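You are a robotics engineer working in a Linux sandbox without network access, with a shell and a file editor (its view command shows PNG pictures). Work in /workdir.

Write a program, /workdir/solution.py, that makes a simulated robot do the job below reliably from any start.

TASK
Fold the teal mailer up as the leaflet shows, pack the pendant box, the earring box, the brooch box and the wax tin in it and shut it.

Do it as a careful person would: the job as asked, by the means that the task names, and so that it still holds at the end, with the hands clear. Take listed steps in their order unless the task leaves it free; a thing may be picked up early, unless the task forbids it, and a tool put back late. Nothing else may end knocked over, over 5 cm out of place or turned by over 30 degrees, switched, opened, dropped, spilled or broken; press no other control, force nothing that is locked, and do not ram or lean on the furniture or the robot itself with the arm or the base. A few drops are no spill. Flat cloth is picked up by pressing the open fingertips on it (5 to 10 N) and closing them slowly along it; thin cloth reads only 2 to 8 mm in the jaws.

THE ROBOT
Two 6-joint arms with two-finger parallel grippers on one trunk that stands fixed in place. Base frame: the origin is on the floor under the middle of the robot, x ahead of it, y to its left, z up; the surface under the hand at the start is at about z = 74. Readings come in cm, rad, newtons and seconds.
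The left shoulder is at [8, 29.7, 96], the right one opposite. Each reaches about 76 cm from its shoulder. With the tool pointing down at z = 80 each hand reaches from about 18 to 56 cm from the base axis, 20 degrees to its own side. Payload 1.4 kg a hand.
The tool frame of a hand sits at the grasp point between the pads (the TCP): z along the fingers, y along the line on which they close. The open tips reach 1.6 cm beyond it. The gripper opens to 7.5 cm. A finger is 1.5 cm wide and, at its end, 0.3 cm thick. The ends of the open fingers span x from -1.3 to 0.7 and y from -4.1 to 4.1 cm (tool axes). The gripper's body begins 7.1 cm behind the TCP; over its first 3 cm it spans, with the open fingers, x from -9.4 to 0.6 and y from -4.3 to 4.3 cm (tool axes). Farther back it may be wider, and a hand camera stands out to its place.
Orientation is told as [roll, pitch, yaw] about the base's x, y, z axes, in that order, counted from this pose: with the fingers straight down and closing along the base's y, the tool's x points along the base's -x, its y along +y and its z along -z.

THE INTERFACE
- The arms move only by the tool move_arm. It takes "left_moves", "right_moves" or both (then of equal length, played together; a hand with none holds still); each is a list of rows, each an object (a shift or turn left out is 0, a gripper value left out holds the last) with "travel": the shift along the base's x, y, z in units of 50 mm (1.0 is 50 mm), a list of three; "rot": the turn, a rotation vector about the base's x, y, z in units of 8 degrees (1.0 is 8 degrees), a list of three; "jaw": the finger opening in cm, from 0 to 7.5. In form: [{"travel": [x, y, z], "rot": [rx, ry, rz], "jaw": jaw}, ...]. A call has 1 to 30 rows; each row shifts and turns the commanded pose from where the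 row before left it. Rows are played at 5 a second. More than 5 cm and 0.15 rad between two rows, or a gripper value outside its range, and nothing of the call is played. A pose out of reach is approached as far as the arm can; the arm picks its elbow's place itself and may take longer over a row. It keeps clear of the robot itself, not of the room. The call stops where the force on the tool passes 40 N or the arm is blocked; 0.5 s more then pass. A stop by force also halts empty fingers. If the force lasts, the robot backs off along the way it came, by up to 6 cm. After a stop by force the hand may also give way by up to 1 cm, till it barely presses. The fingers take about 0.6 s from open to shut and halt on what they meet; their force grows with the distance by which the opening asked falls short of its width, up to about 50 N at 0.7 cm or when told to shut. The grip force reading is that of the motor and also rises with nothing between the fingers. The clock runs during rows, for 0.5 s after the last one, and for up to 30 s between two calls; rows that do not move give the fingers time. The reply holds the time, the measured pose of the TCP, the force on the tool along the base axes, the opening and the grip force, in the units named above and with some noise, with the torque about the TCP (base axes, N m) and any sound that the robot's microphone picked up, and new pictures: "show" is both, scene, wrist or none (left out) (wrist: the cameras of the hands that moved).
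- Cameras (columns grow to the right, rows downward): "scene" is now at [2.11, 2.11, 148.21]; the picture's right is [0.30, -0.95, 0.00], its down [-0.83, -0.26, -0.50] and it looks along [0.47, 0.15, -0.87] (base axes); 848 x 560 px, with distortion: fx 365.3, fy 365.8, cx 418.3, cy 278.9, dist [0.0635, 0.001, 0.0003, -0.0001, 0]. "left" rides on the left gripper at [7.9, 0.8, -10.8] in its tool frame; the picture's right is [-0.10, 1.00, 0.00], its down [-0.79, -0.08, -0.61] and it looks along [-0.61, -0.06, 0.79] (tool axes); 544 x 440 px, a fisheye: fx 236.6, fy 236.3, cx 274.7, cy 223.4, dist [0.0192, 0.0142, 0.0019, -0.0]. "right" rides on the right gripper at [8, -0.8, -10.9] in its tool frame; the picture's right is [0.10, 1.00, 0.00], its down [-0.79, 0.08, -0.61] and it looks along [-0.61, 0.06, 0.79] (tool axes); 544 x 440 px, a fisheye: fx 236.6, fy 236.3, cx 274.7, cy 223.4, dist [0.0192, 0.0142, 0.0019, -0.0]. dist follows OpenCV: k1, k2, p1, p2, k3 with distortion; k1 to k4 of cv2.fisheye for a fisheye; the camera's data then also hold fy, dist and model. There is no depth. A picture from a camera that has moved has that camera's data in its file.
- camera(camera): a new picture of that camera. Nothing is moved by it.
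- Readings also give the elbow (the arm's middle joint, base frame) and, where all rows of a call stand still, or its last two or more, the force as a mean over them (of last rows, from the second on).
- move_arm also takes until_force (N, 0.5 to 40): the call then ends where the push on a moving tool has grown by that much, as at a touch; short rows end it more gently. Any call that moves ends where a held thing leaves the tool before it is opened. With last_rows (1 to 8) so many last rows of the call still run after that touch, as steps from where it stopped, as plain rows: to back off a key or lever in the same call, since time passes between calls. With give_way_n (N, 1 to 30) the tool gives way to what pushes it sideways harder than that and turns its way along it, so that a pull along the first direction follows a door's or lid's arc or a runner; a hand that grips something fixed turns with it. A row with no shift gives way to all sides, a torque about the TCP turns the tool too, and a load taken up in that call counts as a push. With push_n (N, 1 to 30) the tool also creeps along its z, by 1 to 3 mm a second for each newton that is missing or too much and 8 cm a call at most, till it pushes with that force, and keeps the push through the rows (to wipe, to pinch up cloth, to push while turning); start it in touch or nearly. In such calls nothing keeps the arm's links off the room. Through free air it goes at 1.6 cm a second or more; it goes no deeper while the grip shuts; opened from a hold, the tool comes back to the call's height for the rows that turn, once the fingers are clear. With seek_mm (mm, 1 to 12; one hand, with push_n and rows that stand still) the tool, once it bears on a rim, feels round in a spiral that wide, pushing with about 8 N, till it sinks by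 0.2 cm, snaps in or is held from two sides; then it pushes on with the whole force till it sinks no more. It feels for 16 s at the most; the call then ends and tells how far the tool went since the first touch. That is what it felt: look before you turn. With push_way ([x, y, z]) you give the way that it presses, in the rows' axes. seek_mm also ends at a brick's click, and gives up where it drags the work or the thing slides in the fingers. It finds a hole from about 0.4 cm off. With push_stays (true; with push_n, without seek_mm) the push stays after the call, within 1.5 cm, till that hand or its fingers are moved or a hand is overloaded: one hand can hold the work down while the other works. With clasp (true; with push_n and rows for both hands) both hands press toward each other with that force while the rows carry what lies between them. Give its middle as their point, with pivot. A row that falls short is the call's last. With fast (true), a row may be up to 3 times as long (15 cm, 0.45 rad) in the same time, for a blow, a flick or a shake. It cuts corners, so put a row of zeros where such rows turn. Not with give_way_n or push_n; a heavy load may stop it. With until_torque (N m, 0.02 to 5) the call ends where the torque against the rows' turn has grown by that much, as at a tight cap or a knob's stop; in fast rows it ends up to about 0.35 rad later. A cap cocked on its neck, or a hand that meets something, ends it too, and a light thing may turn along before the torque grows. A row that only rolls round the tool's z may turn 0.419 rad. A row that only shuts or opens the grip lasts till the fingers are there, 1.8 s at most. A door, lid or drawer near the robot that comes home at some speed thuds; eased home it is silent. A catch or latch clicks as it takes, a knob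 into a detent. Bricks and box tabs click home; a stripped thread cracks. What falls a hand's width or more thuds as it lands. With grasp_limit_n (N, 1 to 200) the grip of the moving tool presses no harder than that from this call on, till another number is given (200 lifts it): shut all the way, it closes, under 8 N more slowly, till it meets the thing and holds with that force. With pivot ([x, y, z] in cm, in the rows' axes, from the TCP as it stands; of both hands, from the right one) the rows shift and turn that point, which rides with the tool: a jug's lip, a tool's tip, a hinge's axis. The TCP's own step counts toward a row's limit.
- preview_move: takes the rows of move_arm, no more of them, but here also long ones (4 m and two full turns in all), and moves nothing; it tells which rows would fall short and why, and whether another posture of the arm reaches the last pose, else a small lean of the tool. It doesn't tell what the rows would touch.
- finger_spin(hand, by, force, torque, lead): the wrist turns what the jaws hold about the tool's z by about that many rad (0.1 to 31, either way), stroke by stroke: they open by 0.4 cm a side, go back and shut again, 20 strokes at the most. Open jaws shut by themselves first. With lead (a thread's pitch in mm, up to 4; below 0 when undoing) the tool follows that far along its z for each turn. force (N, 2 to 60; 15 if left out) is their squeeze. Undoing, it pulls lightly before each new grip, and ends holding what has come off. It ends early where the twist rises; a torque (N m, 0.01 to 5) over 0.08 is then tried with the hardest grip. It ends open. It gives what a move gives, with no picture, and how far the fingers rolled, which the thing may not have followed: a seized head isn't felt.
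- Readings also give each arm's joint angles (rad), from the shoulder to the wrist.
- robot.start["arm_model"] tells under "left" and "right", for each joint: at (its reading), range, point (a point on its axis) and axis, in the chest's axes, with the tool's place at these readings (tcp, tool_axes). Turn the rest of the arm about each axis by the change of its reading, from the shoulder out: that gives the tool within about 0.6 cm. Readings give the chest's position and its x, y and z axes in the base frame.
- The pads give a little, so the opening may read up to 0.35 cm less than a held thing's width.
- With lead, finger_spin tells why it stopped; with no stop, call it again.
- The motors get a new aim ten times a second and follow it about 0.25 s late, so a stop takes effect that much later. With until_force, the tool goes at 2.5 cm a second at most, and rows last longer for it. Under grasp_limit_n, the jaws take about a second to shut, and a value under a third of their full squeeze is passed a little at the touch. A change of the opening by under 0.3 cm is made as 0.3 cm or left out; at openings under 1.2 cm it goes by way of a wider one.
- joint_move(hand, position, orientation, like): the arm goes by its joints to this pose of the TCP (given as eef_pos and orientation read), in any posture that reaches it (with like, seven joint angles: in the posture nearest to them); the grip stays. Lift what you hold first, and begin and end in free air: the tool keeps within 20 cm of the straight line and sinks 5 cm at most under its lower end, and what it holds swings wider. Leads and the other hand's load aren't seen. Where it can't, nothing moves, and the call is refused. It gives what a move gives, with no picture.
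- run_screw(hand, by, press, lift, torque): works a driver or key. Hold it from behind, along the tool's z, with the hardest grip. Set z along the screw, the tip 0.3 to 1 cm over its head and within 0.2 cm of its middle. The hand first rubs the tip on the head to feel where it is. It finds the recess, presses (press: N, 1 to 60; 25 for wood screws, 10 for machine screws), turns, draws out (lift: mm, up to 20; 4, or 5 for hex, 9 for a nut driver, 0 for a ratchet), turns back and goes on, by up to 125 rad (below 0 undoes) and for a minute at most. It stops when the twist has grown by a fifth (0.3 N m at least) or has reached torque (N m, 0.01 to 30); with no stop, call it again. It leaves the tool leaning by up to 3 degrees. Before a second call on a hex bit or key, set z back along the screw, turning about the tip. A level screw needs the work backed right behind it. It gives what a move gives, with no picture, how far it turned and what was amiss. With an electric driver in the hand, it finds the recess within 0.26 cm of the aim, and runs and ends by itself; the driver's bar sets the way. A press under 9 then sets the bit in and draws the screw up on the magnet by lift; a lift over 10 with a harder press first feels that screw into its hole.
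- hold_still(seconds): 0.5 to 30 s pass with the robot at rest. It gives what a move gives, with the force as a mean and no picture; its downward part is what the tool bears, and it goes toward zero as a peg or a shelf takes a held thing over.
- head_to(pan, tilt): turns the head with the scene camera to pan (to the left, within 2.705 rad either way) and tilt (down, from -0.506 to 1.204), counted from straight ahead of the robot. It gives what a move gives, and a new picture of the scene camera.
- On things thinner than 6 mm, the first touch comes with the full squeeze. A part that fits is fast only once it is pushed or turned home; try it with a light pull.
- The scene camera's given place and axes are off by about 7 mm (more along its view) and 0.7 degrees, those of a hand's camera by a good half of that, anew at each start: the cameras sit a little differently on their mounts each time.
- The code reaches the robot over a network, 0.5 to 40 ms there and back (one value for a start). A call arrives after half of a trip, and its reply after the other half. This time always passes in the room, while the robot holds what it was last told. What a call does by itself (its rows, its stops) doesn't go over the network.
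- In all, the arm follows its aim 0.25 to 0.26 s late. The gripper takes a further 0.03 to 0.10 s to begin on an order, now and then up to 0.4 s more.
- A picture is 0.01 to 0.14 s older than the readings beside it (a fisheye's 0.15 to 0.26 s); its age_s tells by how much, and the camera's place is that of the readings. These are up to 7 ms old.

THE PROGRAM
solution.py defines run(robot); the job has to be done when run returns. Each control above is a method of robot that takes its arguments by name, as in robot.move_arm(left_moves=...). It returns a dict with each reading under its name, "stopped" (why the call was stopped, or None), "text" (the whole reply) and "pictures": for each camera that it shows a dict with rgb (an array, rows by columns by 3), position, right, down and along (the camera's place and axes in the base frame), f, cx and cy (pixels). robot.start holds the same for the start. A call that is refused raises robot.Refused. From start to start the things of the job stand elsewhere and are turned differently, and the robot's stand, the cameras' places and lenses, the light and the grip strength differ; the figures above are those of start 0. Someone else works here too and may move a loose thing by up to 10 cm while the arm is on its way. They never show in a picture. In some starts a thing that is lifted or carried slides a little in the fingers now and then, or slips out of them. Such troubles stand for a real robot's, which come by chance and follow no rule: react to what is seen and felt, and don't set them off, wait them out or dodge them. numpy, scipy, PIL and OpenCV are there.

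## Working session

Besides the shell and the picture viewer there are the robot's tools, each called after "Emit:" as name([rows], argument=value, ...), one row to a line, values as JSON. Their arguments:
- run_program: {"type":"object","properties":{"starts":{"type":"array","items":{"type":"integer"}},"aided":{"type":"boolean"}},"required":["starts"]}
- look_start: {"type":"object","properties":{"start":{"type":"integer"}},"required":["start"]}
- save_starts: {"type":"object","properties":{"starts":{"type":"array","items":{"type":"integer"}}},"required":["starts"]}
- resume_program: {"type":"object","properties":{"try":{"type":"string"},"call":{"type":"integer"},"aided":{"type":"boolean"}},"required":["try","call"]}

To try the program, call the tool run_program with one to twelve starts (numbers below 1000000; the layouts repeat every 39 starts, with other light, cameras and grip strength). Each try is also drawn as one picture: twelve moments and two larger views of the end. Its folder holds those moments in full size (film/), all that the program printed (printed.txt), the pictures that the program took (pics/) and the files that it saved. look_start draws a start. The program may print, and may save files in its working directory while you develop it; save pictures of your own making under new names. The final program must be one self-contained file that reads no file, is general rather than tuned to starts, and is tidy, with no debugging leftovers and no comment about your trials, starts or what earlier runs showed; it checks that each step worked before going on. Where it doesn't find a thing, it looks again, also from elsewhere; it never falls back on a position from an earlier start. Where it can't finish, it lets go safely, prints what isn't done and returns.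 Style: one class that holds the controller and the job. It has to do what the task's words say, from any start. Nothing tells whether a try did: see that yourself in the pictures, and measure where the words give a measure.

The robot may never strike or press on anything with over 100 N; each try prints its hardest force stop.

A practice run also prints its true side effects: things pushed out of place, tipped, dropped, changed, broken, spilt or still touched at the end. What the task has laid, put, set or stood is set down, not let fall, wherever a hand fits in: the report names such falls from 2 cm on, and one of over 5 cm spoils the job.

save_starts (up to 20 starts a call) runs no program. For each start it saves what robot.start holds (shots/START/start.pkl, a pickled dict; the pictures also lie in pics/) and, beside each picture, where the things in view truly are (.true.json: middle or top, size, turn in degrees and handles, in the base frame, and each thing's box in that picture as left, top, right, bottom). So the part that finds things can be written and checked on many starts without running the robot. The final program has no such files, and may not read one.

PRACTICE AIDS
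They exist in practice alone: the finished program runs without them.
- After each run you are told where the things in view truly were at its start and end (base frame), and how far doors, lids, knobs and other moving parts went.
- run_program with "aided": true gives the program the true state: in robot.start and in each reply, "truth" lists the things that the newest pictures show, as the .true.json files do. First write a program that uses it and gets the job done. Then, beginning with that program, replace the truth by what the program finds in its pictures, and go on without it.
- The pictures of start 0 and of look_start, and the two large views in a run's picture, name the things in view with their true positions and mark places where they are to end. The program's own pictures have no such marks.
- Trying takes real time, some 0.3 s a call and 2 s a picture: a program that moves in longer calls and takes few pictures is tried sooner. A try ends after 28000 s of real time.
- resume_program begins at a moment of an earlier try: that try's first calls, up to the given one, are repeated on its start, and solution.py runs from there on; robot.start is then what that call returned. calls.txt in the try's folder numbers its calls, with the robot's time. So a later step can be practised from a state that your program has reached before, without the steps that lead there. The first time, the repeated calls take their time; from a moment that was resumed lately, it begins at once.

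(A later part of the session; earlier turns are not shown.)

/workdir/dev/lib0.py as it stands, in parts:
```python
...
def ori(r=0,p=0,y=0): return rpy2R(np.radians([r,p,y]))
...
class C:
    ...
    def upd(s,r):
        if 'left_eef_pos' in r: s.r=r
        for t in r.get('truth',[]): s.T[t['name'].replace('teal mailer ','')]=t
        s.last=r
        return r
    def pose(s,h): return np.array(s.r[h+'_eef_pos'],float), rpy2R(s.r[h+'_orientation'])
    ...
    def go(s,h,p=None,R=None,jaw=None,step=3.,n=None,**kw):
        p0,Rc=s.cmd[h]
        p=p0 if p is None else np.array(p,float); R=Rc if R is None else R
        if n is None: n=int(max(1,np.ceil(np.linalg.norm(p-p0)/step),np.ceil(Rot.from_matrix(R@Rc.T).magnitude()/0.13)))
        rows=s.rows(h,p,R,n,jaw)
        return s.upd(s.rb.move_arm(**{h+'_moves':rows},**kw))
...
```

View /tmp/a.png

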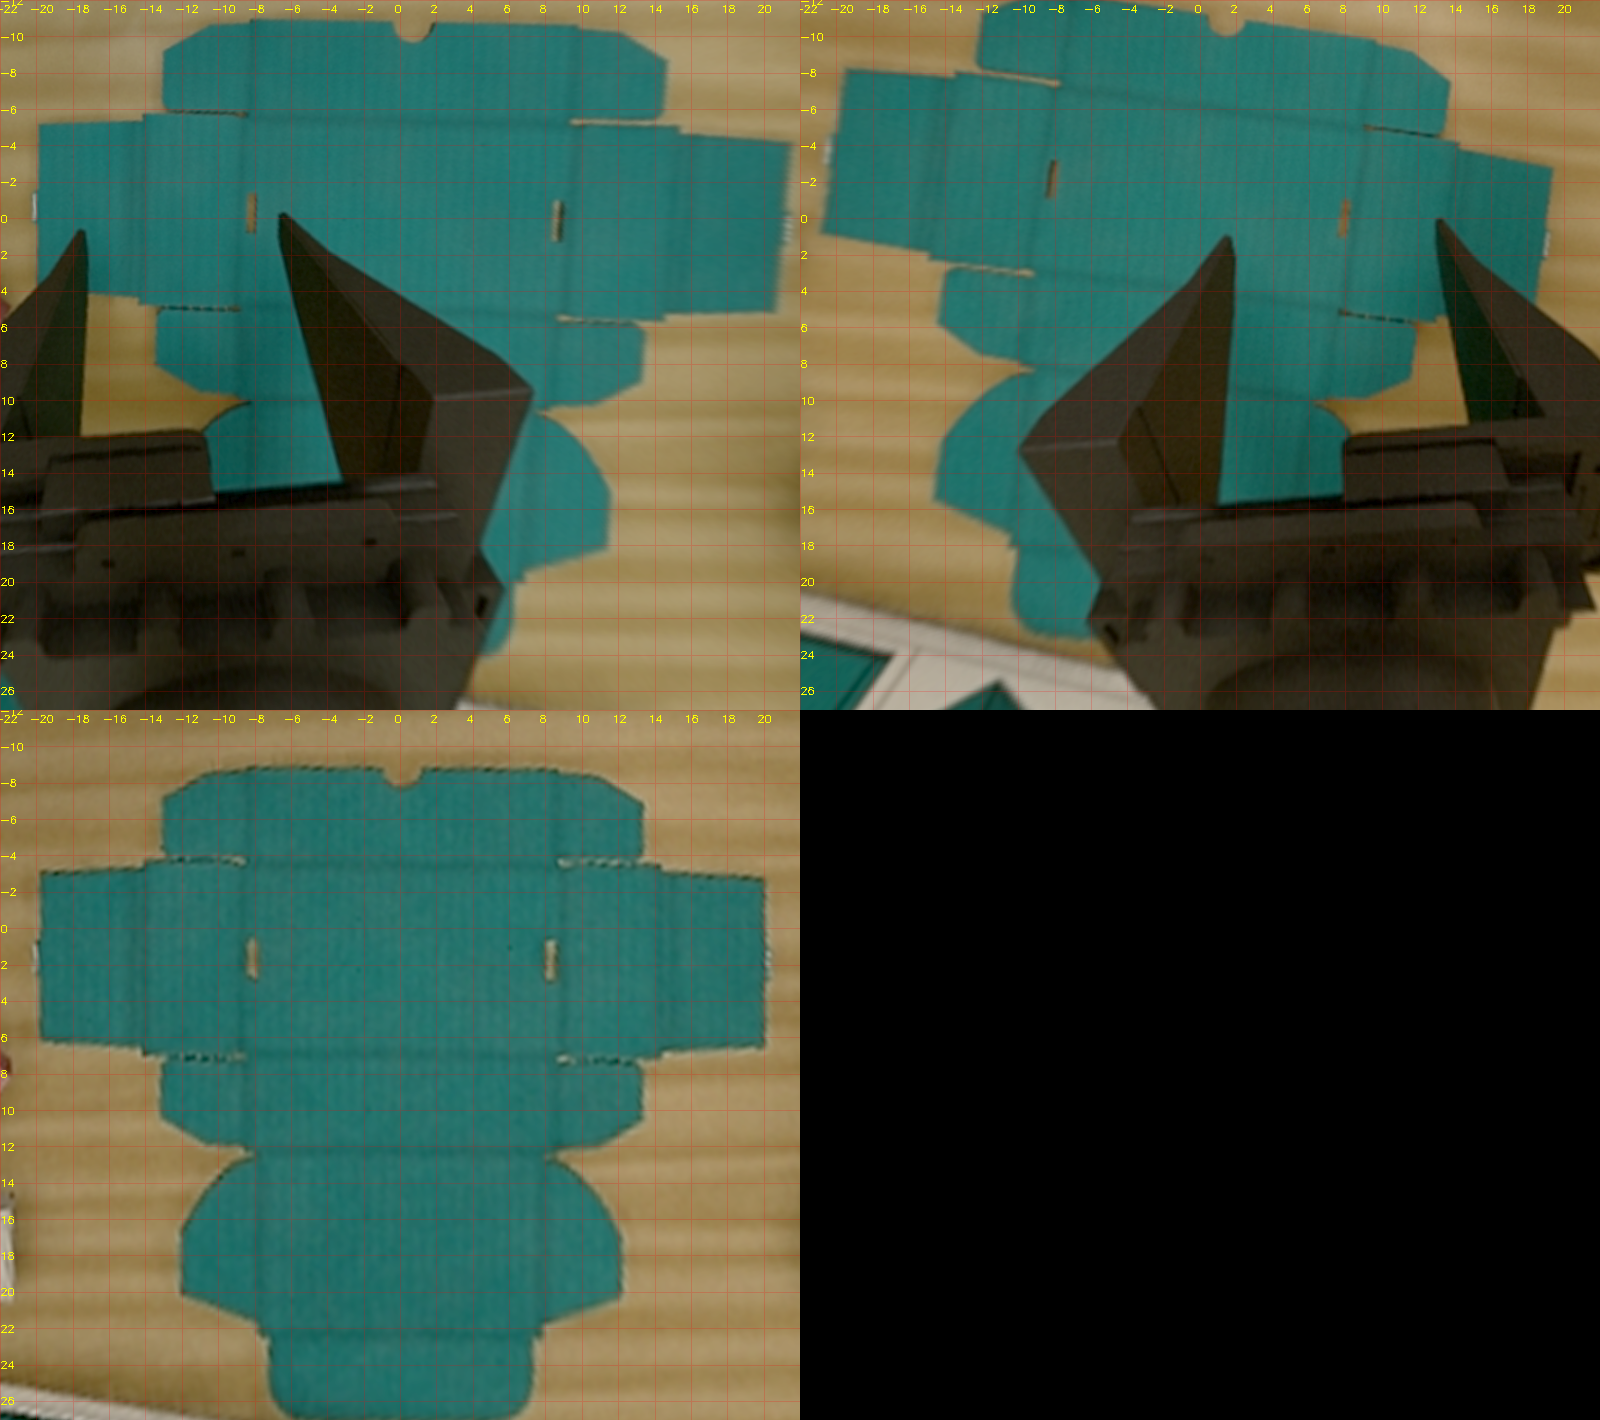

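```bash
cd /workdir && cat >> dev/lib0.py <<'EOF'
TIP=np.array([0.2,0,1.6])
def Rx(a): return Rot.from_euler('x',a,degrees=True).as_matrix()
def Ry(a): return Rot.from_euler('y',a,degrees=True).as_matrix()
def Rz(a): return Rot.from_euler('z',a,degrees=True).as_matrix()
class B(C):
    """blank frame helpers"""
    def frame(s):
        m=s.T['teal mailer']; s.O=np.array([m['centre'][0],m['centre'][1],74.0]); s.F=Rz(m['yaw']+90)
    def tcp(s,tip,Rb,off=TIP):
        R=s.F@Rb; return s.O+s.F@np.array(tip,float)-R@off,R
    def tip(s,h,tip,Rb=None,off=TIP,**kw):
        if Rb is None: Rb=s.F.T@s.cmd[h][1]
        p,R=s.tcp(tip,Rb,off); return s.go(h,p,R,**kw)
    def path(s,h,pts,off=TIP,step=1.0,**kw):
        rows=[]
        for q in pts:
            tip,Rb=q[0],q[1]; jaw=q[2] if len(q)>2 else None
            p,R=s.tcp(tip,Rb,off); p0,Rc=s.cmd[h]
            n=int(max(1,np.ceil(np.linalg.norm(p-p0)/step-1e-6),np.ceil(Rot.from_matrix(R@Rc.T).magnitude()/0.13)))
            rows+=s.rows(h,p,R,n,jaw)
        for i in range(0,len(rows),30): r=s.upd(s.rb.move_arm(**{h+'_moves':rows[i:i+30]},**kw))
        return r
    def attip(s,h,off=TIP):
        p,R=s.pose(h); return s.F.T@(p+R@off-s.O)
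    def show(s,h,tag='',names=()):
        r=s.r; p,R=s.cmd[h]
        ex=[l for l in r['text'].split('\n') if not any(l.startswith(k) for k in ('t:','left_','right_','chest','head','left joints','right joints'))]
        print(tag,h[0],'cmd',s.F.T@(p+R@TIP-s.O),'at',s.attip(h),'F',(s.F.T@r[h+'_force']).round(0),{n:s.T[n].get('now',s.T[n].get('centre')) for n in names if n in s.T},[e[:110] for e in ex] or '')
    def pic(s,cam='scene'): return s.upd(s.rb.camera(camera=cam))
EOF
cat > dev/e1.py <<'EOF'
def run(robot):
    c=B(robot); c.frame()
    N=('front wall','teal mailer')
    c.tip('left',[0,6,12],Rx(-15)@ori(0,0,-45),jaw=0)
    c.tip('left',[0,6,1]); c.tip('left',[0,6,-0.25]); c.show('left')
    Rr=Ry(-25)@ori(0,0,90)
    c.tip('right',[-12,-6,12],Rr,jaw=0); c.show('right')
    c.tip('right',[-12,-6,1]); c.tip('right',[-12,-6,0.0]); c.show('right')
    for u in [-11,-10.5,-10]:
        c.tip('right',[u,-6,0.0]); c.show('right',names=N)
    for a in [5,10,20,30,45,60,75,90]:
        r=4.7
        c.tip('right',[-5.1-r*np.cos(np.radians(a)),-6,r*np.sin(np.radians(a))]); 
        if a in(20,60): c.pic()
        c.show('right',a,names=N)
    c.pic(); c.show('right',names=N)
    c.tip('right',[-11,-6,5]); c.pic(); c.show('right',names=N)
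    c.upd(robot.hold_still(seconds=10)); c.pic(); c.show('right',names=N)
EOF
cat dev/lib0.py dev/e1.py > solution.py
```

```text
(no output)
```

Emit:
run_program(starts=[0], aided=true)

```text
start 0: the program ran to its end; ended at 28 s after 24 calls; force stops 0; side effects: mailer is still touched; picture: runs/006_start0/film.png
truly, at the start (base frame, cm): teal mailer middle [36.8, 8.3, 74.1], turned -95.0 degrees; pendant box middle [53.7, 33.1, 74.9], turned 94.0 degrees; teal mailer inside top [37.2, 8.3, 74.3], turned -95.0 degrees; earring box middle [40.8, -16.0, 74.9], turned -132.0 degrees; brooch box middle [50.2, -15.8, 74.9], turned 177.0 degrees; wax tin middle [46.0, 35.4, 74.8], turned 90.0 degrees; teal mailer right front ear middle [28.3, -1.8, 74.1], turned to -0.0 degrees (shut 90.0, open 0.0); teal mailer right wall top middle [35.7, -6.1, 74.1], turned to -0.0 degrees (shut 90.0, open 0.0); teal mailer right outer wall middle [35.9, -3.2, 74.1], turned to -0.0 degrees (shut 90.0, open 0.0); teal mailer right inner wall middle [35.4, -9.0, 74.1], turned to -0.0 degrees (shut 90.0, open 0.0); teal mailer front wall middle [29.1, 8.9, 74.1], turned to 0.0 degrees (shut 90.0, open 0.0); teal mailer left front ear middle [30.1, 19.6, 74.1], turned to -0.0 degrees (shut 90.0, open 0.0); teal mailer right back ear middle [43.6, -3.0, 74.1], turned to 0.0 degrees (shut 90.0, open 0.0); teal mailer left inner wall middle [38.2, 25.6, 74.1], turned to -0.0 degrees (shut 90.0, open 0.0); teal mailer left wall top middle [38.0, 22.7, 74.1], turned to -0.0 degrees (shut 90.0, open 0.0); teal mailer left outer wall middle [37.8, 19.8, 74.1], turned to -0.0 degrees (shut 90.0, open 0.0)
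truly, at the end (base frame, cm): teal mailer middle [36.8, 8.3, 74.1], turned -95.0 degrees; pendant box middle [53.7, 33.1, 74.9], turned 94.0 degrees; teal mailer inside top [37.2, 8.3, 74.3], turned -95.0 degrees; earring box middle [40.8, -16.0, 74.9], turned -132.0 degrees; brooch box middle [50.2, -15.8, 74.9], turned 177.0 degrees; wax tin middle [46.0, 35.4, 74.8], turned 90.0 degrees; teal mailer left outer wall middle [37.8, 19.8, 74.1], turned to 0.0 degrees (shut 90.0, open 0.0); teal mailer left wall top middle [38.0, 22.7, 74.2], turned to -0.0 degrees (shut 90.0, open 0.0); teal mailer left front ear middle [30.1, 19.6, 74.2], turned to 0.0 degrees (shut 90.0, open 0.0); teal mailer left back ear middle [45.3, 18.4, 74.1], turned to 0.0 degrees (shut 90.0, open 0.0); teal mailer front wall middle [29.1, 8.9, 74.2], turned to 0.0 degrees (shut 90.0, open 0.0); teal mailer right front ear middle [28.3, -1.8, 74.2], turned to -0.0 degrees (shut 90.0, open 0.0); teal mailer back wall middle [44.6, 7.7, 74.1], turned to 0.0 degrees (shut 90.0, open 0.0); teal mailer left inner wall middle [38.2, 25.6, 74.2], turned to -0.0 degrees (shut 90.0, open 0.0); teal mailer right outer wall middle [35.9, -3.2, 74.1], turned to -0.0 degrees (shut 90.0, open 0.0); teal mailer left lid wing middle [53.1, 16.6, 74.1], turned to 0.0 degrees (shut 90.0, open 0.0)
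truly, parts that move: teal mailer right front ear turns from 90 (shut) to 0 (open) degrees: -0 at the start, -0 to -0 on the way, -0 at the end; teal mailer right wall top turns from 90 (shut) to 0 (open) degrees: -0 at the start, -0 to -0 on the way, -0 at the end; teal mailer right outer wall turns from 90 (shut) to 0 (open) degrees: -0 at the start, -0 to -0 on the way, -0 at the end; teal mailer right inner wall turns from 90 (shut) to 0 (open) degrees: -0 at the start, -0 to -0 on the way, -0 at the end; teal mailer front wall turns from 90 (shut) to 0 (open) degrees: 0 at the start, 0 to 0 on the way, 0 at the end; teal mailer left front ear turns from 90 (shut) to 0 (open) degrees: -0 at the start, -0 to -0 on the way, 0 at the end; teal mailer right back ear turns from 90 (shut) to 0 (open) degrees: 0 at the start, 0 to 0 on the way, 0 at the end; teal mailer left inner wall turns from 90 (shut) to 0 (open) degrees: -0 at the start, -0 to -0 on the way, -0 at the end
 l cmd [-0.    6.   -0.25] at [-0.05  5.99  0.09] F [ 3.  1. 10.] {} 
 r cmd [-12.  -6.  12.] at [-12.19  -6.08  12.08] F [ 0. -1.  0.] {} 
 r cmd [-12.  -6.   0.] at [-11.88  -6.01   0.55] F [ 1. -0.  4.] {} ["right hand out of reach, approached as far as the arm can: row 1 (row 1: the arm would meet the robot's body; "]
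 r cmd [-11.  -6.   0.] at [-11.06  -6.17   0.43] F [-0. -2.  1.] {'front wall': 0.0, 'teal mailer': [36.8, 8.3, 74.1]} 
 r cmd [-10.5  -6.    0. ] at [-10.55  -6.23   0.5 ] F [ 0. -1. -1.] {'front wall': 0.0, 'teal mailer': [36.8, 8.3, 74.1]} 
 r cmd [-10.  -6.   0.] at [-10.01  -6.18   0.45] F [-0. -2.  0.] {'front wall': 0.0, 'teal mailer': [36.8, 8.3, 74.1]} 
5 r cmd [-9.78 -6.    0.41] at [-9.83 -6.15  0.68] F [0. 0. 0.] {'front wall': 0.0, 'teal mailer': [36.8, 8.3, 74.1]} 
10 r cmd [-9.73 -6.    0.82] at [-9.73 -6.17  1.15] F [-1.  1. -1.] {'front wall': 0.0, 'teal mailer': [36.8, 8.3, 74.1]} 
20 r cmd [-9.52 -6.    1.61] at [-9.49 -6.13  1.9 ] F [ 0.  1. -1.] {'front wall': 0.0, 'teal mailer': [36.8, 8.3, 74.1]} 
30 r cmd [-9.17 -6.    2.35] at [-9.23 -6.12  2.65] F [-0. -1.  0.] {'front wall': 0.0, 'teal mailer': [36.8, 8.3, 74.1]} 
45 r cmd [-8.42 -6.    3.32] at [-8.48 -6.15  3.68] F [ 0.  3. -2.] {'front wall': 0.0, 'teal mailer': [36.8, 8.3, 74.1]} 
60 r cmd [-7.45 -6.    4.07] at [-7.55 -6.2   4.4 ] F [-1. -0. -1.] {'front wall': 0.0, 'teal mailer': [36.8, 8.3, 74.1]} 
75 r cmd [-6.32 -6.    4.54] at [-6.31 -6.03  4.94] F [-0.  1. -1.] {'front wall': 0.0, 'teal mailer': [36.8, 8.3, 74.1]} 
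90 r cmd [-5.1 -6.   4.7] at [-5.05 -5.98  5.15] F [-1. -2.  1.] {'front wall': 0.0, 'teal mailer': [36.8, 8.3, 74.1]} 
 r cmd [-5.1 -6.   4.7] at [-5.05 -5.98  5.15] F [-1. -2.  1.] {'front wall': 0.0, 'teal mailer': [36.8, 8.3, 74.1]} 
 r cmd [-11.  -6.   5.] at [-10.87  -6.02   5.26] F [ 1.  2. -0.] {'front wall': 0.0, 'teal mailer': [36.8, 8.3, 74.1]} 
 r cmd [-11.  -6.   5.] at [-10.88  -6.03   5.27] F [ 0.  2. -1.] {'front wall': 0.0, 'teal mailer': [36.8, 8.3, 74.1]}
```

```bash
cd /workdir && cat > dev/e1.py <<'EOF'
def run(robot):
    c=B(robot); c.frame()
    N=('front wall',)
    c.tip('left',[0,6,12],Rx(-15)@ori(0,0,-45),jaw=0)
    c.tip('left',[0,6,1]); c.tip('left',[0,6,-0.25]); c.show('left')
    Rr=Ry(-20)@ori(0,0,90)
    c.tip('right',[-12,-6,12],Rr,jaw=0)
    c.tip('right',[-12,-6,1]); 
    for z in (0.2,0,-0.2):
        c.tip('right',[-12,-6,z]); c.show('right')
    c.tip('right',[-12,-6,-0.05])
    for u in [-11,-10.5,-10,-9.5]:
        c.tip('right',[u,-6,-0.05]); c.show('right',names=N)
    for a in [5,10,20,30,45,60,75,90]:
        r=4.4
        c.tip('right',[-5.1-r*np.cos(np.radians(a)),-6,r*np.sin(np.radians(a))]); 
        if a in(10,20,60): c.pic()
        c.show('right',a,names=N)
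    c.pic(); c.show('right',names=N)
    c.tip('right',[-11,-6,5]); c.pic(); c.show('right',names=N)
    c.upd(robot.hold_still(seconds=10)); c.pic(); c.show('right',names=N)
EOF
cat dev/lib0.py dev/e1.py > solution.py
```

```text
(no output)
```

Emit:
run_program(starts=[33], aided=true)

```text
start 33: the program ran to its end; ended at 34 s after 29 calls; force stops 0; side effects: mailer is still touched; picture: runs/007_start33/film.png
truly, at the start (base frame, cm): teal mailer middle [42.1, 2.7, 74.1], turned -84.0 degrees; pendant box middle [45.8, 27.1, 74.9], turned -30.0 degrees; teal mailer inside top [42.5, 2.7, 74.3], turned -84.0 degrees; earring box middle [59.0, -16.9, 74.9], turned -66.0 degrees; brooch box middle [55.1, -24.2, 74.9], turned 57.0 degrees; wax tin middle [47.3, 19.7, 74.8], turned -55.0 degrees; teal mailer right front ear middle [35.5, -8.7, 74.1], turned to -0.0 degrees (shut 90.0, open 0.0); teal mailer right outer wall middle [43.2, -8.8, 74.1], turned to -0.0 degrees (shut 90.0, open 0.0); teal mailer front wall middle [34.4, 1.9, 74.1], turned to 0.0 degrees (shut 90.0, open 0.0); teal mailer right wall top middle [43.5, -11.7, 74.1], turned to -0.0 degrees (shut 90.0, open 0.0); teal mailer right inner wall middle [43.8, -14.6, 74.1], turned to -0.0 degrees (shut 90.0, open 0.0); teal mailer right back ear middle [50.8, -7.2, 74.1], turned to 0.0 degrees (shut 90.0, open 0.0); teal mailer left front ear middle [33.5, 12.6, 74.1], turned to -0.0 degrees (shut 90.0, open 0.0); teal mailer back wall middle [49.9, 3.4, 74.1], turned to -0.0 degrees (shut 90.0, open 0.0); teal mailer left outer wall middle [41.0, 14.1, 74.1], turned to -0.0 degrees (shut 90.0, open 0.0); teal mailer right lid wing middle [58.5, -5.4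, 74.1], turned to 0.0 degrees (shut 90.0, open 0.0)
truly, at the end (base frame, cm): teal mailer middle [42.2, 2.7, 74.1], turned -84.0 degrees; pendant box middle [45.8, 27.1, 74.9], turned -30.0 degrees; teal mailer inside top [42.6, 2.7, 74.3], turned -84.0 degrees; earring box middle [59.0, -16.9, 74.9], turned -66.0 degrees; brooch box middle [55.1, -24.2, 74.9], turned 57.0 degrees; wax tin middle [47.3, 19.7, 74.8], turned -55.0 degrees; teal mailer left outer wall middle [41.0, 14.1, 74.2], turned to 0.0 degrees (shut 90.0, open 0.0); teal mailer left wall top middle [40.7, 17.1, 74.2], turned to -0.0 degrees (shut 90.0, open 0.0); teal mailer left back ear middle [48.7, 14.2, 74.2], turned to 0.0 degrees (shut 90.0, open 0.0); teal mailer right front ear middle [35.8, -8.8, 74.2], turned to -0.0 degrees (shut 90.0, open 0.0); teal mailer left front ear middle [33.5, 12.5, 74.2], turned to 0.0 degrees (shut 90.0, open 0.0); teal mailer front wall middle [34.5, 1.8, 74.2], turned to 0.0 degrees (shut 90.0, open 0.0); teal mailer back wall middle [50.0, 3.5, 74.1], turned to 0.0 degrees (shut 90.0, open 0.0); teal mailer left inner wall middle [40.4, 20.0, 74.2], turned to -0.0 degrees (shut 90.0, open 0.0); teal mailer right outer wall middle [43.5, -8.8, 74.1], turned to -0.0 degrees (shut 90.0, open 0.0); teal mailer right wall top middle [43.8, -11.7, 74.2], turned to -0.0 degrees (shut 90.0, open 0.0)
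truly, parts that move: teal mailer right front ear turns from 90 (shut) to 0 (open) degrees: -0 at the start, -0 to -0 on the way, -0 at the end; teal mailer right outer wall turns from 90 (shut) to 0 (open) degrees: -0 at the start, -0 to -0 on the way, -0 at the end; teal mailer front wall turns from 90 (shut) to 0 (open) degrees: 0 at the start, 0 to 0 on the way, 0 at the end; teal mailer right wall top turns from 90 (shut) to 0 (open) degrees: -0 at the start, -0 to -0 on the way, -0 at the end; teal mailer right inner wall turns from 90 (shut) to 0 (open) degrees: -0 at the start, -0 to -0 on the way, -0 at the end; teal mailer right back ear turns from 90 (shut) to 0 (open) degrees: 0 at the start, 0 to 0 on the way, 0 at the end; teal mailer left front ear turns from 90 (shut) to 0 (open) degrees: -0 at the start, -0 to -0 on the way, 0 at the end; teal mailer back wall turns from 90 (shut) to 0 (open) degrees: -0 at the start, -0 to -0 on the way, 0 at the end
 l cmd [ 0.    6.   -0.25] at [-0.    5.96  0.3 ] F [-3.  2.  9.] {} 
 r cmd [-12.   -6.    0.2] at [-12.08  -5.92   0.3 ] F [-0.  0.  0.] {} 
 r cmd [-12.  -6.   0.] at [-12.07  -5.95   0.09] F [-0. -1.  0.] {} 
 r cmd [-12.   -6.   -0.2] at [-12.08  -5.96  -0.1 ] F [-2. -1.  2.] {} 
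 r cmd [-11.    -6.    -0.05] at [-10.99  -6.02   0.04] F [-2. -1.  1.] {'front wall': 0.0} 
 r cmd [-10.5   -6.    -0.05] at [-10.66  -6.07   0.01] F [-2. -2.  1.] {'front wall': 0.0} 
 r cmd [-10.    -6.    -0.05] at [-10.62  -6.13  -0.11] F [-6. -0.  6.] {'front wall': 0.0} 
 r cmd [-9.5  -6.   -0.05] at [-10.6   -6.17  -0.12] F [-8.  0.  9.] {'front wall': 0.0} 
5 r cmd [-9.48 -6.    0.38] at [-10.45  -6.19  -0.01] F [-3. -1.  0.] {'front wall': 0.0} 
10 r cmd [-9.43 -6.    0.76] at [-9.84 -6.12  0.64] F [ 1.  3. -1.] {'front wall': 0.0} 
20 r cmd [-9.23 -6.    1.5 ] at [-9.33 -5.89  1.34] F [ 1.  1. -1.] {'front wall': 0.0} 
30 r cmd [-8.91 -6.    2.2 ] at [-9.   -5.85  2.  ] F [-0.  0. -1.] {'front wall': 0.0} 
45 r cmd [-8.21 -6.    3.11] at [-8.23 -5.91  3.03] F [ 0.  2. -2.] {'front wall': 0.0} 
60 r cmd [-7.3  -6.    3.81] at [-7.29 -5.96  3.77] F [ 1.  0. -2.] {'front wall': 0.0} 
75 r cmd [-6.24 -6.    4.25] at [-6.2  -5.96  4.28] F [-1. -1.  0.] {'front wall': 0.0} 
90 r cmd [-5.1 -6.   4.4] at [-5.04 -6.02  4.52] F [-1. -1.  1.] {'front wall': 0.0} 
 r cmd [-5.1 -6.   4.4] at [-5.04 -6.02  4.52] F [-1. -1.  1.] {'front wall': 0.0} 
 r cmd [-11.  -6.   5.] at [-10.78  -6.01   4.92] F [ 1.  2. -1.] {'front wall': 0.0} 
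 r cmd [-11.  -6.   5.] at [-10.84  -5.98   4.95] F [ 1.  1. -0.] {'front wall': 0.0}
```

```bash
cd /workdir && cat > dev/e1.py <<'EOF'
def run(robot):
    c=B(robot); c.frame()
    N=('front wall',)
    c.tip('left',[1,7,12],Rx(-20)@ori(0,0,-45),jaw=0)
    c.tip('left',[1,7,1]); c.tip('left',[1,7,-0.25]); c.show('left')
    Rr=Ry(-6)@ori(0,0,90)
    off=np.array([0.2,3.75,1.6])
    c.tip('right',[-12,-6,12],Rr,jaw=7.5,off=off)
    c.tip('right',[-12,-6,1],off=off); 
    def sh(tag=''): print(tag,c.attip('right',off),(c.F.T@c.r['right_force']).round(0),c.T['front wall']['now'],c.T['front wall']['centre'])
    for z in (0.2,0,-0.2,-0.4):
        c.tip('right',[-12,-6,z],off=off); sh(z)
    c.tip('right',[-12,-6,-0.2],off=off)
    for u in [-11,-10.5,-10,-9.5]:
        c.tip('right',[u,-6,-0.2],off=off); sh(u)
    for z in [0.1,0.4,0.8,1.3]:
        c.tip('right',[-9.5,-6,z],off=off); c.pic('right'); sh(z)
    for a in [30,45,60,75,90]:
        r=4.4
        c.tip('right',[-5.1-r*np.cos(np.radians(a)),-6,r*np.sin(np.radians(a))],off=off); 
        sh(a)
    c.pic(); sh()
    c.tip('right',[-11,-6,5],off=off); c.pic(); sh()
    c.upd(robot.hold_still(seconds=10)); c.pic(); sh()
EOF
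cat dev/lib0.py dev/e1.py > solution.py
```

```text
(no output)
```

Emit:
run_program(starts=[33], aided=true)

```text
start 33: the program ran to its end; ended at 35 s after 32 calls; force stops 0; side effects: mailer is still touched; picture: runs/008_start33/film.png
truly, at the start (base frame, cm): teal mailer middle [42.1, 2.7, 74.1], turned -84.0 degrees; pendant box middle [45.8, 27.1, 74.9], turned -30.0 degrees; teal mailer inside top [42.5, 2.7, 74.3], turned -84.0 degrees; earring box middle [59.0, -16.9, 74.9], turned -66.0 degrees; brooch box middle [55.1, -24.2, 74.9], turned 57.0 degrees; wax tin middle [47.3, 19.7, 74.8], turned -55.0 degrees; teal mailer right front ear middle [35.5, -8.7, 74.1], turned to -0.0 degrees (shut 90.0, open 0.0); teal mailer right outer wall middle [43.2, -8.8, 74.1], turned to -0.0 degrees (shut 90.0, open 0.0); teal mailer front wall middle [34.4, 1.9, 74.1], turned to 0.0 degrees (shut 90.0, open 0.0); teal mailer right wall top middle [43.5, -11.7, 74.1], turned to -0.0 degrees (shut 90.0, open 0.0); teal mailer right inner wall middle [43.8, -14.6, 74.1], turned to -0.0 degrees (shut 90.0, open 0.0); teal mailer right back ear middle [50.8, -7.2, 74.1], turned to 0.0 degrees (shut 90.0, open 0.0); teal mailer left front ear middle [33.5, 12.6, 74.1], turned to -0.0 degrees (shut 90.0, open 0.0); teal mailer back wall middle [49.9, 3.4, 74.1], turned to -0.0 degrees (shut 90.0, open 0.0); teal mailer left outer wall middle [41.0, 14.1, 74.1], turned to -0.0 degrees (shut 90.0, open 0.0); teal mailer right lid wing middle [58.5, -5.4, 74.1], turned to 0.0 degrees (shut 90.0, open 0.0)
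truly, at the end (base frame, cm): teal mailer middle [42.2, 2.7, 74.1], turned -84.0 degrees; pendant box middle [45.8, 27.1, 74.9], turned -30.0 degrees; teal mailer inside top [42.6, 2.7, 74.3], turned -84.0 degrees; earring box middle [59.0, -16.9, 74.9], turned -66.0 degrees; brooch box middle [55.1, -24.2, 74.9], turned 57.0 degrees; wax tin middle [47.3, 19.7, 74.8], turned -55.0 degrees; teal mailer left outer wall middle [41.0, 14.1, 74.1], turned to 0.0 degrees (shut 90.0, open 0.0); teal mailer left wall top middle [40.7, 17.1, 74.2], turned to -0.0 degrees (shut 90.0, open 0.0); teal mailer left back ear middle [48.7, 14.1, 74.2], turned to 0.0 degrees (shut 90.0, open 0.0); teal mailer right front ear middle [35.7, -8.8, 74.2], turned to -0.0 degrees (shut 90.0, open 0.0); teal mailer front wall middle [34.4, 1.9, 74.2], turned to 0.5 degrees (shut 90.0, open 0.0); teal mailer left front ear middle [33.4, 12.5, 74.2], turned to 0.0 degrees (shut 90.0, open 0.0); teal mailer back wall middle [49.9, 3.5, 74.1], turned to 0.0 degrees (shut 90.0, open 0.0); teal mailer left inner wall middle [40.4, 20.0, 74.2], turned to -0.0 degrees (shut 90.0, open 0.0); teal mailer right outer wall middle [43.4, -8.8, 74.1], turned to -0.0 degrees (shut 90.0, open 0.0); teal mailer right wall top middle [43.7, -11.7, 74.2], turned to -0.0 degrees (shut 90.0, open 0.0)
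truly, parts that move: teal mailer right front ear turns from 90 (shut) to 0 (open) degrees: -0 at the start, -0 to -0 on the way, -0 at the end; teal mailer right outer wall turns from 90 (shut) to 0 (open) degrees: -0 at the start, -0 to -0 on the way, -0 at the end; teal mailer front wall turns from 90 (shut) to 0 (open) degrees: 0 at the start, 0 to 0.5 on the way, 0.5 at the end; teal mailer right wall top turns from 90 (shut) to 0 (open) degrees: -0 at the start, -0 to -0 on the way, -0 at the end; teal mailer right inner wall turns from 90 (shut) to 0 (open) degrees: -0 at the start, -0 to -0 on the way, -0 at the end; teal mailer right back ear turns from 90 (shut) to 0 (open) degrees: 0 at the start, 0 to 0 on the way, 0 at the end; teal mailer left front ear turns from 90 (shut) to 0 (open) degrees: -0 at the start, -0 to -0 on the way, 0 at the end; teal mailer back wall turns from 90 (shut) to 0 (open) degrees: -0 at the start, -0 to -0 on the way, 0 at the end
 l cmd [ 1.    7.   -0.25] at [1.04 6.88 0.34] F [-1.  1.  8.] {} 
0.2 [-12.07  -5.98   0.25] [ 2.  2. -0.] 0.0 [34.4, 1.9, 74.2]
0 [-12.1   -5.99   0.12] [-1. -1.  2.] 0.0 [34.4, 1.9, 74.2]
-0.2 [-12.11  -6.02   0.07] [-2. -1.  6.] 0.0 [34.4, 1.9, 74.2]
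-0.4 [-12.17  -6.04   0.04] [-1.  1. 11.] 0.0 [34.4, 1.9, 74.2]
-11 [-11.99  -6.1    0.1 ] [-4. -0.  5.] 0.0 [34.4, 1.9, 74.2]
-10.5 [-11.96  -6.1    0.12] [-6. -0.  6.] 0.0 [34.4, 1.9, 74.2]
-10 [-11.92  -6.09   0.12] [-6.  1.  6.] 0.0 [34.4, 1.9, 74.2]
-9.5 [-11.79  -6.13   0.13] [-6.  0.  7.] 0.0 [34.4, 1.9, 74.2]
0.1 [-11.42  -6.21   0.21] [-2.  3.  3.] 0.0 [34.4, 1.9, 74.2]
0.4 [-10.44  -6.23   0.33] [-1.  0. -2.] 0.1 [34.4, 1.9, 74.2]
0.8 [-10.02  -6.07   0.7 ] [-1. -0. -0.] 0.5 [34.4, 1.9, 74.2]
1.3 [-9.67 -5.86  1.14] [ 0.  1. -1.] 0.5 [34.4, 1.9, 74.2]
30 [-9.07 -5.88  2.02] [-0. -1. -1.] 0.5 [34.4, 1.9, 74.2]
45 [-8.4  -5.97  2.91] [-2. -0. -0.] 0.5 [34.4, 1.9, 74.2]
60 [-7.36 -5.93  3.85] [-2. -2.  0.] 0.5 [34.4, 1.9, 74.2]
75 [-6.72 -5.97  4.11] [-2. -1.  0.] 0.5 [34.4, 1.9, 74.2]
90 [-6.7  -5.96  4.13] [-1. -1. -1.] 0.5 [34.4, 1.9, 74.2]
 [-6.7  -5.96  4.13] [-1. -1. -1.] 0.5 [34.4, 1.9, 74.2]
 [-12.43  -6.08   4.6 ] [ 2.  1. -0.] 0.5 [34.4, 1.9, 74.2]
 [-12.45  -6.1    4.59] [ 1.  0. -0.] 0.5 [34.4, 1.9, 74.2]
```

```bash
cd /workdir && cat >> dev/lib0.py <<'EOF'
    def touch(s,h,depth=1.5,f=3):
        p0,R=s.cmd[h]
        r=s.go(h,p0+[0,0,-depth],R,n=int(depth/0.25),until_force=f)
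        p=s.pose(h)[0]; s.cmd[h]=(np.array([p0[0],p0[1],p[2]]),R) if r['stopped'] else s.cmd[h]
        return r
    def ctip(s,h,off=TIP):
        p,R=s.cmd[h]; return s.F.T@(p+R@off-s.O)
EOF
cat > dev/e1.py <<'EOF'
def run(robot):
    c=B(robot); c.frame()
    N=('front wall',)
    c.tip('left',[1,7,12],Rx(-20)@ori(0,0,-45),jaw=0)
    c.tip('left',[1,7,1]); c.tip('left',[1,7,-0.25]); c.show('left')
    Rr=Ry(-4)@ori(0,0,90)
    off=np.array([0.2,3.75,1.6])
    c.tip('right',[-11.2,-7,12],Rr,jaw=7.5,off=off)
    c.tip('right',[-11.2,-7,1],off=off); 
    def sh(tag=''): print(tag,c.attip('right',off),(c.F.T@c.r['right_force']).round(0),c.T['front wall']['now'],c.T['front wall']['centre'],c.r['stopped'] or '')
    c.touch('right'); sh('touch'); z0=c.ctip('right',off)[2]
    for u in [-10.5,-10,-9.5,-9]:
        c.tip('right',[u,-7,z0],off=off); sh(u)
    for z in [0.2,0.4,0.8,1.3]:
        c.tip('right',[-9,-7,z0+z],off=off); sh(z); c.pic('right'); sh(z)
    for a in [30,45,60,75,90]:
        r=4.2
        c.tip('right',[-5.1-r*np.cos(np.radians(a)),-7,r*np.sin(np.radians(a))],off=off); 
        sh(a)
    c.pic(); sh()
    c.tip('right',[-11,-7,5],off=off); c.pic(); sh()
    c.upd(robot.hold_still(seconds=10)); c.pic(); sh()
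EOF
cat dev/lib0.py dev/e1.py > solution.py
```

```text
(no output)
```

Emit:
run_program(starts=[33], aided=true)

```text
start 33: the program ran to its end; ended at 33 s after 28 calls; force stops 0; side effects: mailer is still touched; picture: runs/009_start33/film.png
truly, at the start (base frame, cm): teal mailer middle [42.1, 2.7, 74.1], turned -84.0 degrees; pendant box middle [45.8, 27.1, 74.9], turned -30.0 degrees; teal mailer inside top [42.5, 2.7, 74.3], turned -84.0 degrees; earring box middle [59.0, -16.9, 74.9], turned -66.0 degrees; brooch box middle [55.1, -24.2, 74.9], turned 57.0 degrees; wax tin middle [47.3, 19.7, 74.8], turned -55.0 degrees; teal mailer right front ear middle [35.5, -8.7, 74.1], turned to -0.0 degrees (shut 90.0, open 0.0); teal mailer right outer wall middle [43.2, -8.8, 74.1], turned to -0.0 degrees (shut 90.0, open 0.0); teal mailer front wall middle [34.4, 1.9, 74.1], turned to 0.0 degrees (shut 90.0, open 0.0); teal mailer right wall top middle [43.5, -11.7, 74.1], turned to -0.0 degrees (shut 90.0, open 0.0); teal mailer right inner wall middle [43.8, -14.6, 74.1], turned to -0.0 degrees (shut 90.0, open 0.0); teal mailer right back ear middle [50.8, -7.2, 74.1], turned to 0.0 degrees (shut 90.0, open 0.0); teal mailer left front ear middle [33.5, 12.6, 74.1], turned to -0.0 degrees (shut 90.0, open 0.0); teal mailer back wall middle [49.9, 3.4, 74.1], turned to -0.0 degrees (shut 90.0, open 0.0); teal mailer left outer wall middle [41.0, 14.1, 74.1], turned to -0.0 degrees (shut 90.0, open 0.0); teal mailer right lid wing middle [58.5, -5.4, 74.1], turned to 0.0 degrees (shut 90.0, open 0.0)
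truly, at the end (base frame, cm): teal mailer middle [42.8, 2.7, 74.1], turned -80.0 degrees; pendant box middle [45.8, 27.1, 74.9], turned -30.0 degrees; teal mailer inside top [43.2, 2.7, 74.3], turned -80.0 degrees; earring box middle [59.0, -16.9, 74.9], turned -66.0 degrees; brooch box middle [55.1, -24.2, 74.9], turned 57.0 degrees; wax tin middle [47.3, 19.7, 74.8], turned -55.0 degrees; teal mailer left outer wall middle [40.9, 14.0, 74.2], turned to 0.0 degrees (shut 90.0, open 0.0); teal mailer left wall top middle [40.3, 16.9, 74.2], turned to -0.0 degrees (shut 90.0, open 0.0); teal mailer left back ear middle [48.5, 14.6, 74.2], turned to 0.0 degrees (shut 90.0, open 0.0); teal mailer right front ear middle [37.1, -9.2, 74.2], turned to 0.0 degrees (shut 90.0, open 0.0); teal mailer front wall middle [35.2, 1.3, 74.2], turned to 0.2 degrees (shut 90.0, open 0.0); teal mailer left front ear middle [33.4, 11.9, 74.2], turned to 0.0 degrees (shut 90.0, open 0.0); teal mailer back wall middle [50.5, 4.0, 74.1], turned to 0.0 degrees (shut 90.0, open 0.0); teal mailer left inner wall middle [39.8, 19.8, 74.2], turned to -0.0 degrees (shut 90.0, open 0.0); teal mailer right outer wall middle [44.8, -8.7, 74.2], turned to 0.0 degrees (shut 90.0, open 0.0); teal mailer right wall top middle [45.3, -11.6, 74.2], turned to -0.0 degrees (shut 90.0, open 0.0)
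truly, parts that move: teal mailer right front ear turns from 90 (shut) to 0 (open) degrees: -0 at the start, -0 to -0 on the way, 0 at the end; teal mailer right outer wall turns from 90 (shut) to 0 (open) degrees: -0 at the start, -0 to -0 on the way, 0 at the end; teal mailer front wall turns from 90 (shut) to 0 (open) degrees: 0 at the start, 0 to 0.2 on the way, 0.2 at the end; teal mailer right wall top turns from 90 (shut) to 0 (open) degrees: -0 at the start, -0 to -0 on the way, -0 at the end; teal mailer right inner wall turns from 90 (shut) to 0 (open) degrees: -0 at the start, -0 to -0 on the way, -0 at the end; teal mailer right back ear turns from 90 (shut) to 0 (open) degrees: 0 at the start, 0 to 0 on the way, 0 at the end; teal mailer left front ear turns from 90 (shut) to 0 (open) degrees: -0 at the start, -0 to -0 on the way, 0 at the end; teal mailer back wall turns from 90 (shut) to 0 (open) degrees: -0 at the start, -0 to -0 on the way, 0 at the end
 l cmd [ 1.    7.   -0.25] at [1.05 6.89 0.34] F [-2.  2.  9.] {} 
touch [-11.14  -7.05   0.15] [0. 1. 1.] 0.0 [34.4, 1.9, 74.2] stopped in row 6 (right hand): the force on the tool changed by as much as was asked; the commanded pose now lies on the row's line, as far along as the tool got
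-10.5 [-10.7   -7.02   0.12] [-2. -1.  1.] 0.0 [34.4, 1.9, 74.2] 
-10 [-10.31  -7.16   0.18] [-3. -2.  1.] 0.0 [34.5, 1.8, 74.2] 
-9.5 [-10.08  -7.3    0.17] [-2. -0. -0.] 0.0 [34.7, 1.7, 74.2] 
-9 [-9.67 -7.45  0.2 ] [-2. -1.  0.] 0.0 [35.0, 1.5, 74.2] 
0.2 [-9.6  -7.41  0.29] [-1.  0. -1.] 0.0 [35.0, 1.4, 74.2] 
0.2 [-9.6  -7.41  0.29] [-1.  0. -1.] 0.0 [35.0, 1.4, 74.2] 
0.4 [-9.42 -7.33  0.41] [-0.  0. -1.] 0.2 [35.1, 1.3, 74.2] 
0.4 [-9.42 -7.33  0.41] [-0.  0. -1.] 0.2 [35.1, 1.3, 74.2] 
0.8 [-9.25 -7.15  0.77] [ 0.  0. -1.] 0.2 [35.2, 1.3, 74.2] 
0.8 [-9.25 -7.15  0.77] [ 0.  0. -1.] 0.2 [35.2, 1.3, 74.2] 
1.3 [-8.98 -6.9   1.25] [ 2.  1. -1.] 0.2 [35.2, 1.3, 74.2] 
1.3 [-8.98 -6.9   1.25] [ 2.  1. -1.] 0.2 [35.2, 1.3, 74.2] 
30 [-8.83 -6.98  1.85] [-0. -0. -2.] 0.2 [35.2, 1.3, 74.2] 
45 [-8.17 -6.94  2.81] [-1. -1. -0.] 0.2 [35.2, 1.3, 74.2] 
60 [-7.23 -6.94  3.49] [-2. -1. -0.] 0.2 [35.2, 1.3, 74.2] 
75 [-6.23 -6.95  3.95] [-2. -1.  1.] 0.2 [35.2, 1.3, 74.2] 
90 [-5.78 -7.31  4.25] [-6. -2. -0.] 0.2 [35.2, 1.3, 74.2] 
 [-5.78 -7.31  4.25] [-6. -2. -0.] 0.2 [35.2, 1.3, 74.2] 
 [-10.85  -6.99   4.74] [ 2.  1. -1.] 0.2 [35.2, 1.3, 74.2] 
 [-10.93  -7.12   4.78] [ 1.  1. -1.] 0.2 [35.2, 1.3, 74.2]
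```

```bash
cd /workdir && cat > dev/e1.py <<'EOF'
def run(robot):
    c=B(robot); c.frame()
    c.go('left',[30,32,95])
    h='right'; v=-4
    def RR(t): return Ry(-t)@ori(0,0,90)
    def A(j): return np.array([0.2,j/2,1.6])
    def Bo(j): return np.array([0.2,-j/2,1.6])
    def sh(tag=''):
        j=c.r[h+'_finger_gap']
        print(tag,c.attip(h,A(j)),c.attip(h,Bo(j)),j,(c.F.T@c.r['right_force']).round(0),c.T['front wall']['now'],c.T['front wall']['centre'],(c.r['stopped'] or '')[:30])
    c.tip(h,[-11.2,v,8],RR(6),jaw=7.5,off=A(7.5))
    c.tip(h,[-11.2,v,1],off=A(7.5)); c.touch(h); zA=c.attip(h,A(7.5))[2]
    c.tip(h,[-3.7,v,1],RR(-6),off=Bo(7.5)); c.touch(h); zB=c.attip(h,Bo(7.5))[2]
    t0=np.degrees((zB-zA)/7.5); print(zA,zB,t0)
    c.tip(h,[-3.7,v,1],RR(t0),off=Bo(7.5)); c.tip(h,[-3.7,v,zB-0.35],off=Bo(7.5)); sh('down')
    for j in [7,6.5,6,5.5]:
        c.tip(h,[-3.7,v,zB-0.35],off=Bo(j),jaw=j); sh(j)
    for t in [2,4,7,10,15,20,25]:
        c.tip(h,[-3.7,v,zB-0.35],RR(t0-t),off=Bo(5.5),jaw=5.5); sh(t)
    c.pic('right'); c.pic()
    c.go(h,jaw=7.5,n=4); sh('open')
    c.upd(robot.hold_still(seconds=10)); sh()
EOF
cat dev/lib0.py dev/e1.py > solution.py
```

```text
(no output)
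```

Emit:
run_program(starts=[33], aided=true)

```text
start 33: the program ran to its end; ended at 35 s after 23 calls; force stops 0; side effects: mailer is still touched; picture: runs/010_start33/film.png
truly, at the start (base frame, cm): teal mailer middle [42.1, 2.7, 74.1], turned -84.0 degrees; pendant box middle [45.8, 27.1, 74.9], turned -30.0 degrees; teal mailer inside top [42.5, 2.7, 74.3], turned -84.0 degrees; earring box middle [59.0, -16.9, 74.9], turned -66.0 degrees; brooch box middle [55.1, -24.2, 74.9], turned 57.0 degrees; wax tin middle [47.3, 19.7, 74.8], turned -55.0 degrees; teal mailer right front ear middle [35.5, -8.7, 74.1], turned to -0.0 degrees (shut 90.0, open 0.0); teal mailer right outer wall middle [43.2, -8.8, 74.1], turned to -0.0 degrees (shut 90.0, open 0.0); teal mailer front wall middle [34.4, 1.9, 74.1], turned to 0.0 degrees (shut 90.0, open 0.0); teal mailer right wall top middle [43.5, -11.7, 74.1], turned to -0.0 degrees (shut 90.0, open 0.0); teal mailer right inner wall middle [43.8, -14.6, 74.1], turned to -0.0 degrees (shut 90.0, open 0.0); teal mailer right back ear middle [50.8, -7.2, 74.1], turned to 0.0 degrees (shut 90.0, open 0.0); teal mailer left front ear middle [33.5, 12.6, 74.1], turned to -0.0 degrees (shut 90.0, open 0.0); teal mailer back wall middle [49.9, 3.4, 74.1], turned to -0.0 degrees (shut 90.0, open 0.0); teal mailer left outer wall middle [41.0, 14.1, 74.1], turned to -0.0 degrees (shut 90.0, open 0.0); teal mailer right lid wing middle [58.5, -5.4, 74.1], turned to 0.0 degrees (shut 90.0, open 0.0)
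truly, at the end (base frame, cm): teal mailer middle [42.0, 2.6, 74.1], turned -84.0 degrees; pendant box middle [45.8, 27.1, 74.9], turned -30.0 degrees; teal mailer inside top [42.4, 2.6, 74.3], turned -84.0 degrees; earring box middle [59.0, -16.9, 74.9], turned -66.0 degrees; brooch box middle [55.1, -24.2, 74.9], turned 57.0 degrees; wax tin middle [47.3, 19.7, 74.8], turned -55.0 degrees; teal mailer front wall middle [34.3, 1.8, 74.2], turned to 0.2 degrees (shut 90.0, open 0.0); teal mailer right front ear middle [35.4, -8.8, 74.2], turned to 0.0 degrees (shut 90.0, open 0.0); teal mailer right outer wall middle [43.1, -8.9, 74.2], turned to 0.1 degrees (shut 90.0, open 0.0); teal mailer right wall top middle [43.4, -11.8, 74.2], turned to -0.0 degrees (shut 90.0, open 0.0); teal mailer left front ear middle [33.3, 12.5, 74.2], turned to 0.0 degrees (shut 90.0, open 0.0); teal mailer back wall middle [49.8, 3.3, 74.2], turned to -0.0 degrees (shut 90.0, open 0.0); teal mailer right inner wall middle [43.7, -14.7, 74.2], turned to -0.0 degrees (shut 90.0, open 0.0); teal mailer right back ear middle [50.7, -7.3, 74.2], turned to 0.0 degrees (shut 90.0, open 0.0); teal mailer left outer wall middle [40.9, 14.0, 74.2], turned to 0.0 degrees (shut 90.0, open 0.0); teal mailer left wall top middle [40.6, 17.0, 74.2], turned to -0.0 degrees (shut 90.0, open 0.0)
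truly, parts that move: teal mailer right front ear turns from 90 (shut) to 0 (open) degrees: -0 at the start, -0 to -0 on the way, 0 at the end; teal mailer right outer wall turns from 90 (shut) to 0 (open) degrees: -0 at the start, -0 to 0.1 on the way, 0.1 at the end; teal mailer front wall turns from 90 (shut) to 0 (open) degrees: 0 at the start, 0 to 0.2 on the way, 0.2 at the end; teal mailer right wall top turns from 90 (shut) to 0 (open) degrees: -0 at the start, -0 to -0 on the way, -0 at the end; teal mailer right inner wall turns from 90 (shut) to 0 (open) degrees: -0 at the start, -0 to -0 on the way, -0 at the end; teal mailer right back ear turns from 90 (shut) to 0 (open) degrees: 0 at the start, 0 to 0 on the way, 0 at the end; teal mailer left front ear turns from 90 (shut) to 0 (open) degrees: -0 at the start, -0 to -0 on the way, 0 at the end; teal mailer back wall turns from 90 (shut) to 0 (open) degrees: -0 at the start, -0 to -0 on the way, -0 at the end
0.6151939463548216 0.3368098149630469 -2.1266981082885414
down [-11.13  -3.98   0.53] [-3.65 -3.96  0.21] 7.49 [-3. -2.  4.] 0.0 [34.4, 1.9, 74.1] 
7 [-10.7   -4.03   0.46] [-3.73 -4.01  0.2 ] 6.98 [-2. -2.  6.] 0.0 [34.3, 1.9, 74.1] 
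6.5 [-10.37  -4.06   0.48] [-3.9  -4.07  0.24] 6.47 [-3. -1.  4.] 0.0 [34.3, 1.9, 74.1] 
6 [-9.94 -4.08  0.49] [-3.99 -4.09  0.22] 5.96 [-3.  0.  5.] 0.0 [34.2, 1.9, 74.1] 
5.5 [-9.4  -4.06  0.48] [-3.96 -4.09  0.24] 5.45 [-4.  0.  5.] 0.0 [34.2, 1.9, 74.2] 
2 [-9.42 -4.05  0.67] [-3.99 -4.08  0.25] 5.45 [-3.  0.  5.] 0.0 [34.2, 1.9, 74.2] 
4 [-9.42 -4.08  0.92] [-4.01 -4.11  0.29] 5.45 [-4. -1.  4.] 0.0 [34.2, 1.9, 74.2] 
7 [-9.41 -4.03  1.23] [-4.03 -4.07  0.34] 5.45 [-3. -1.  6.] 0.0 [34.2, 1.9, 74.2] 
10 [-9.38 -4.05  1.59] [-4.07 -4.08  0.39] 5.45 [-3. -1.  6.] 0.0 [34.2, 1.9, 74.2] 
15 [-9.33 -4.07  2.11] [-4.13 -4.13  0.48] 5.45 [-3.  0.  7.] 0.0 [34.2, 1.9, 74.2] 
20 [-9.17 -4.05  2.67] [-4.15 -4.1   0.55] 5.45 [-5. -1.  6.] 0.0 [34.2, 1.9, 74.2] 
25 [-9.09 -4.05  2.89] [-4.15 -4.1   0.61] 5.45 [-3. -1.  9.] 0.0 [34.2, 1.9, 74.2] 
open [-10.66  -4.03   4.02] [-4.01 -4.16  0.73] 7.42 [-1.  0.  3.] 0.2 [34.3, 1.9, 74.2] 
 [-10.66  -4.02   4.04] [-3.99 -4.17  0.74] 7.44 [-1.  0.  3.] 0.2 [34.3, 1.8, 74.2]
```

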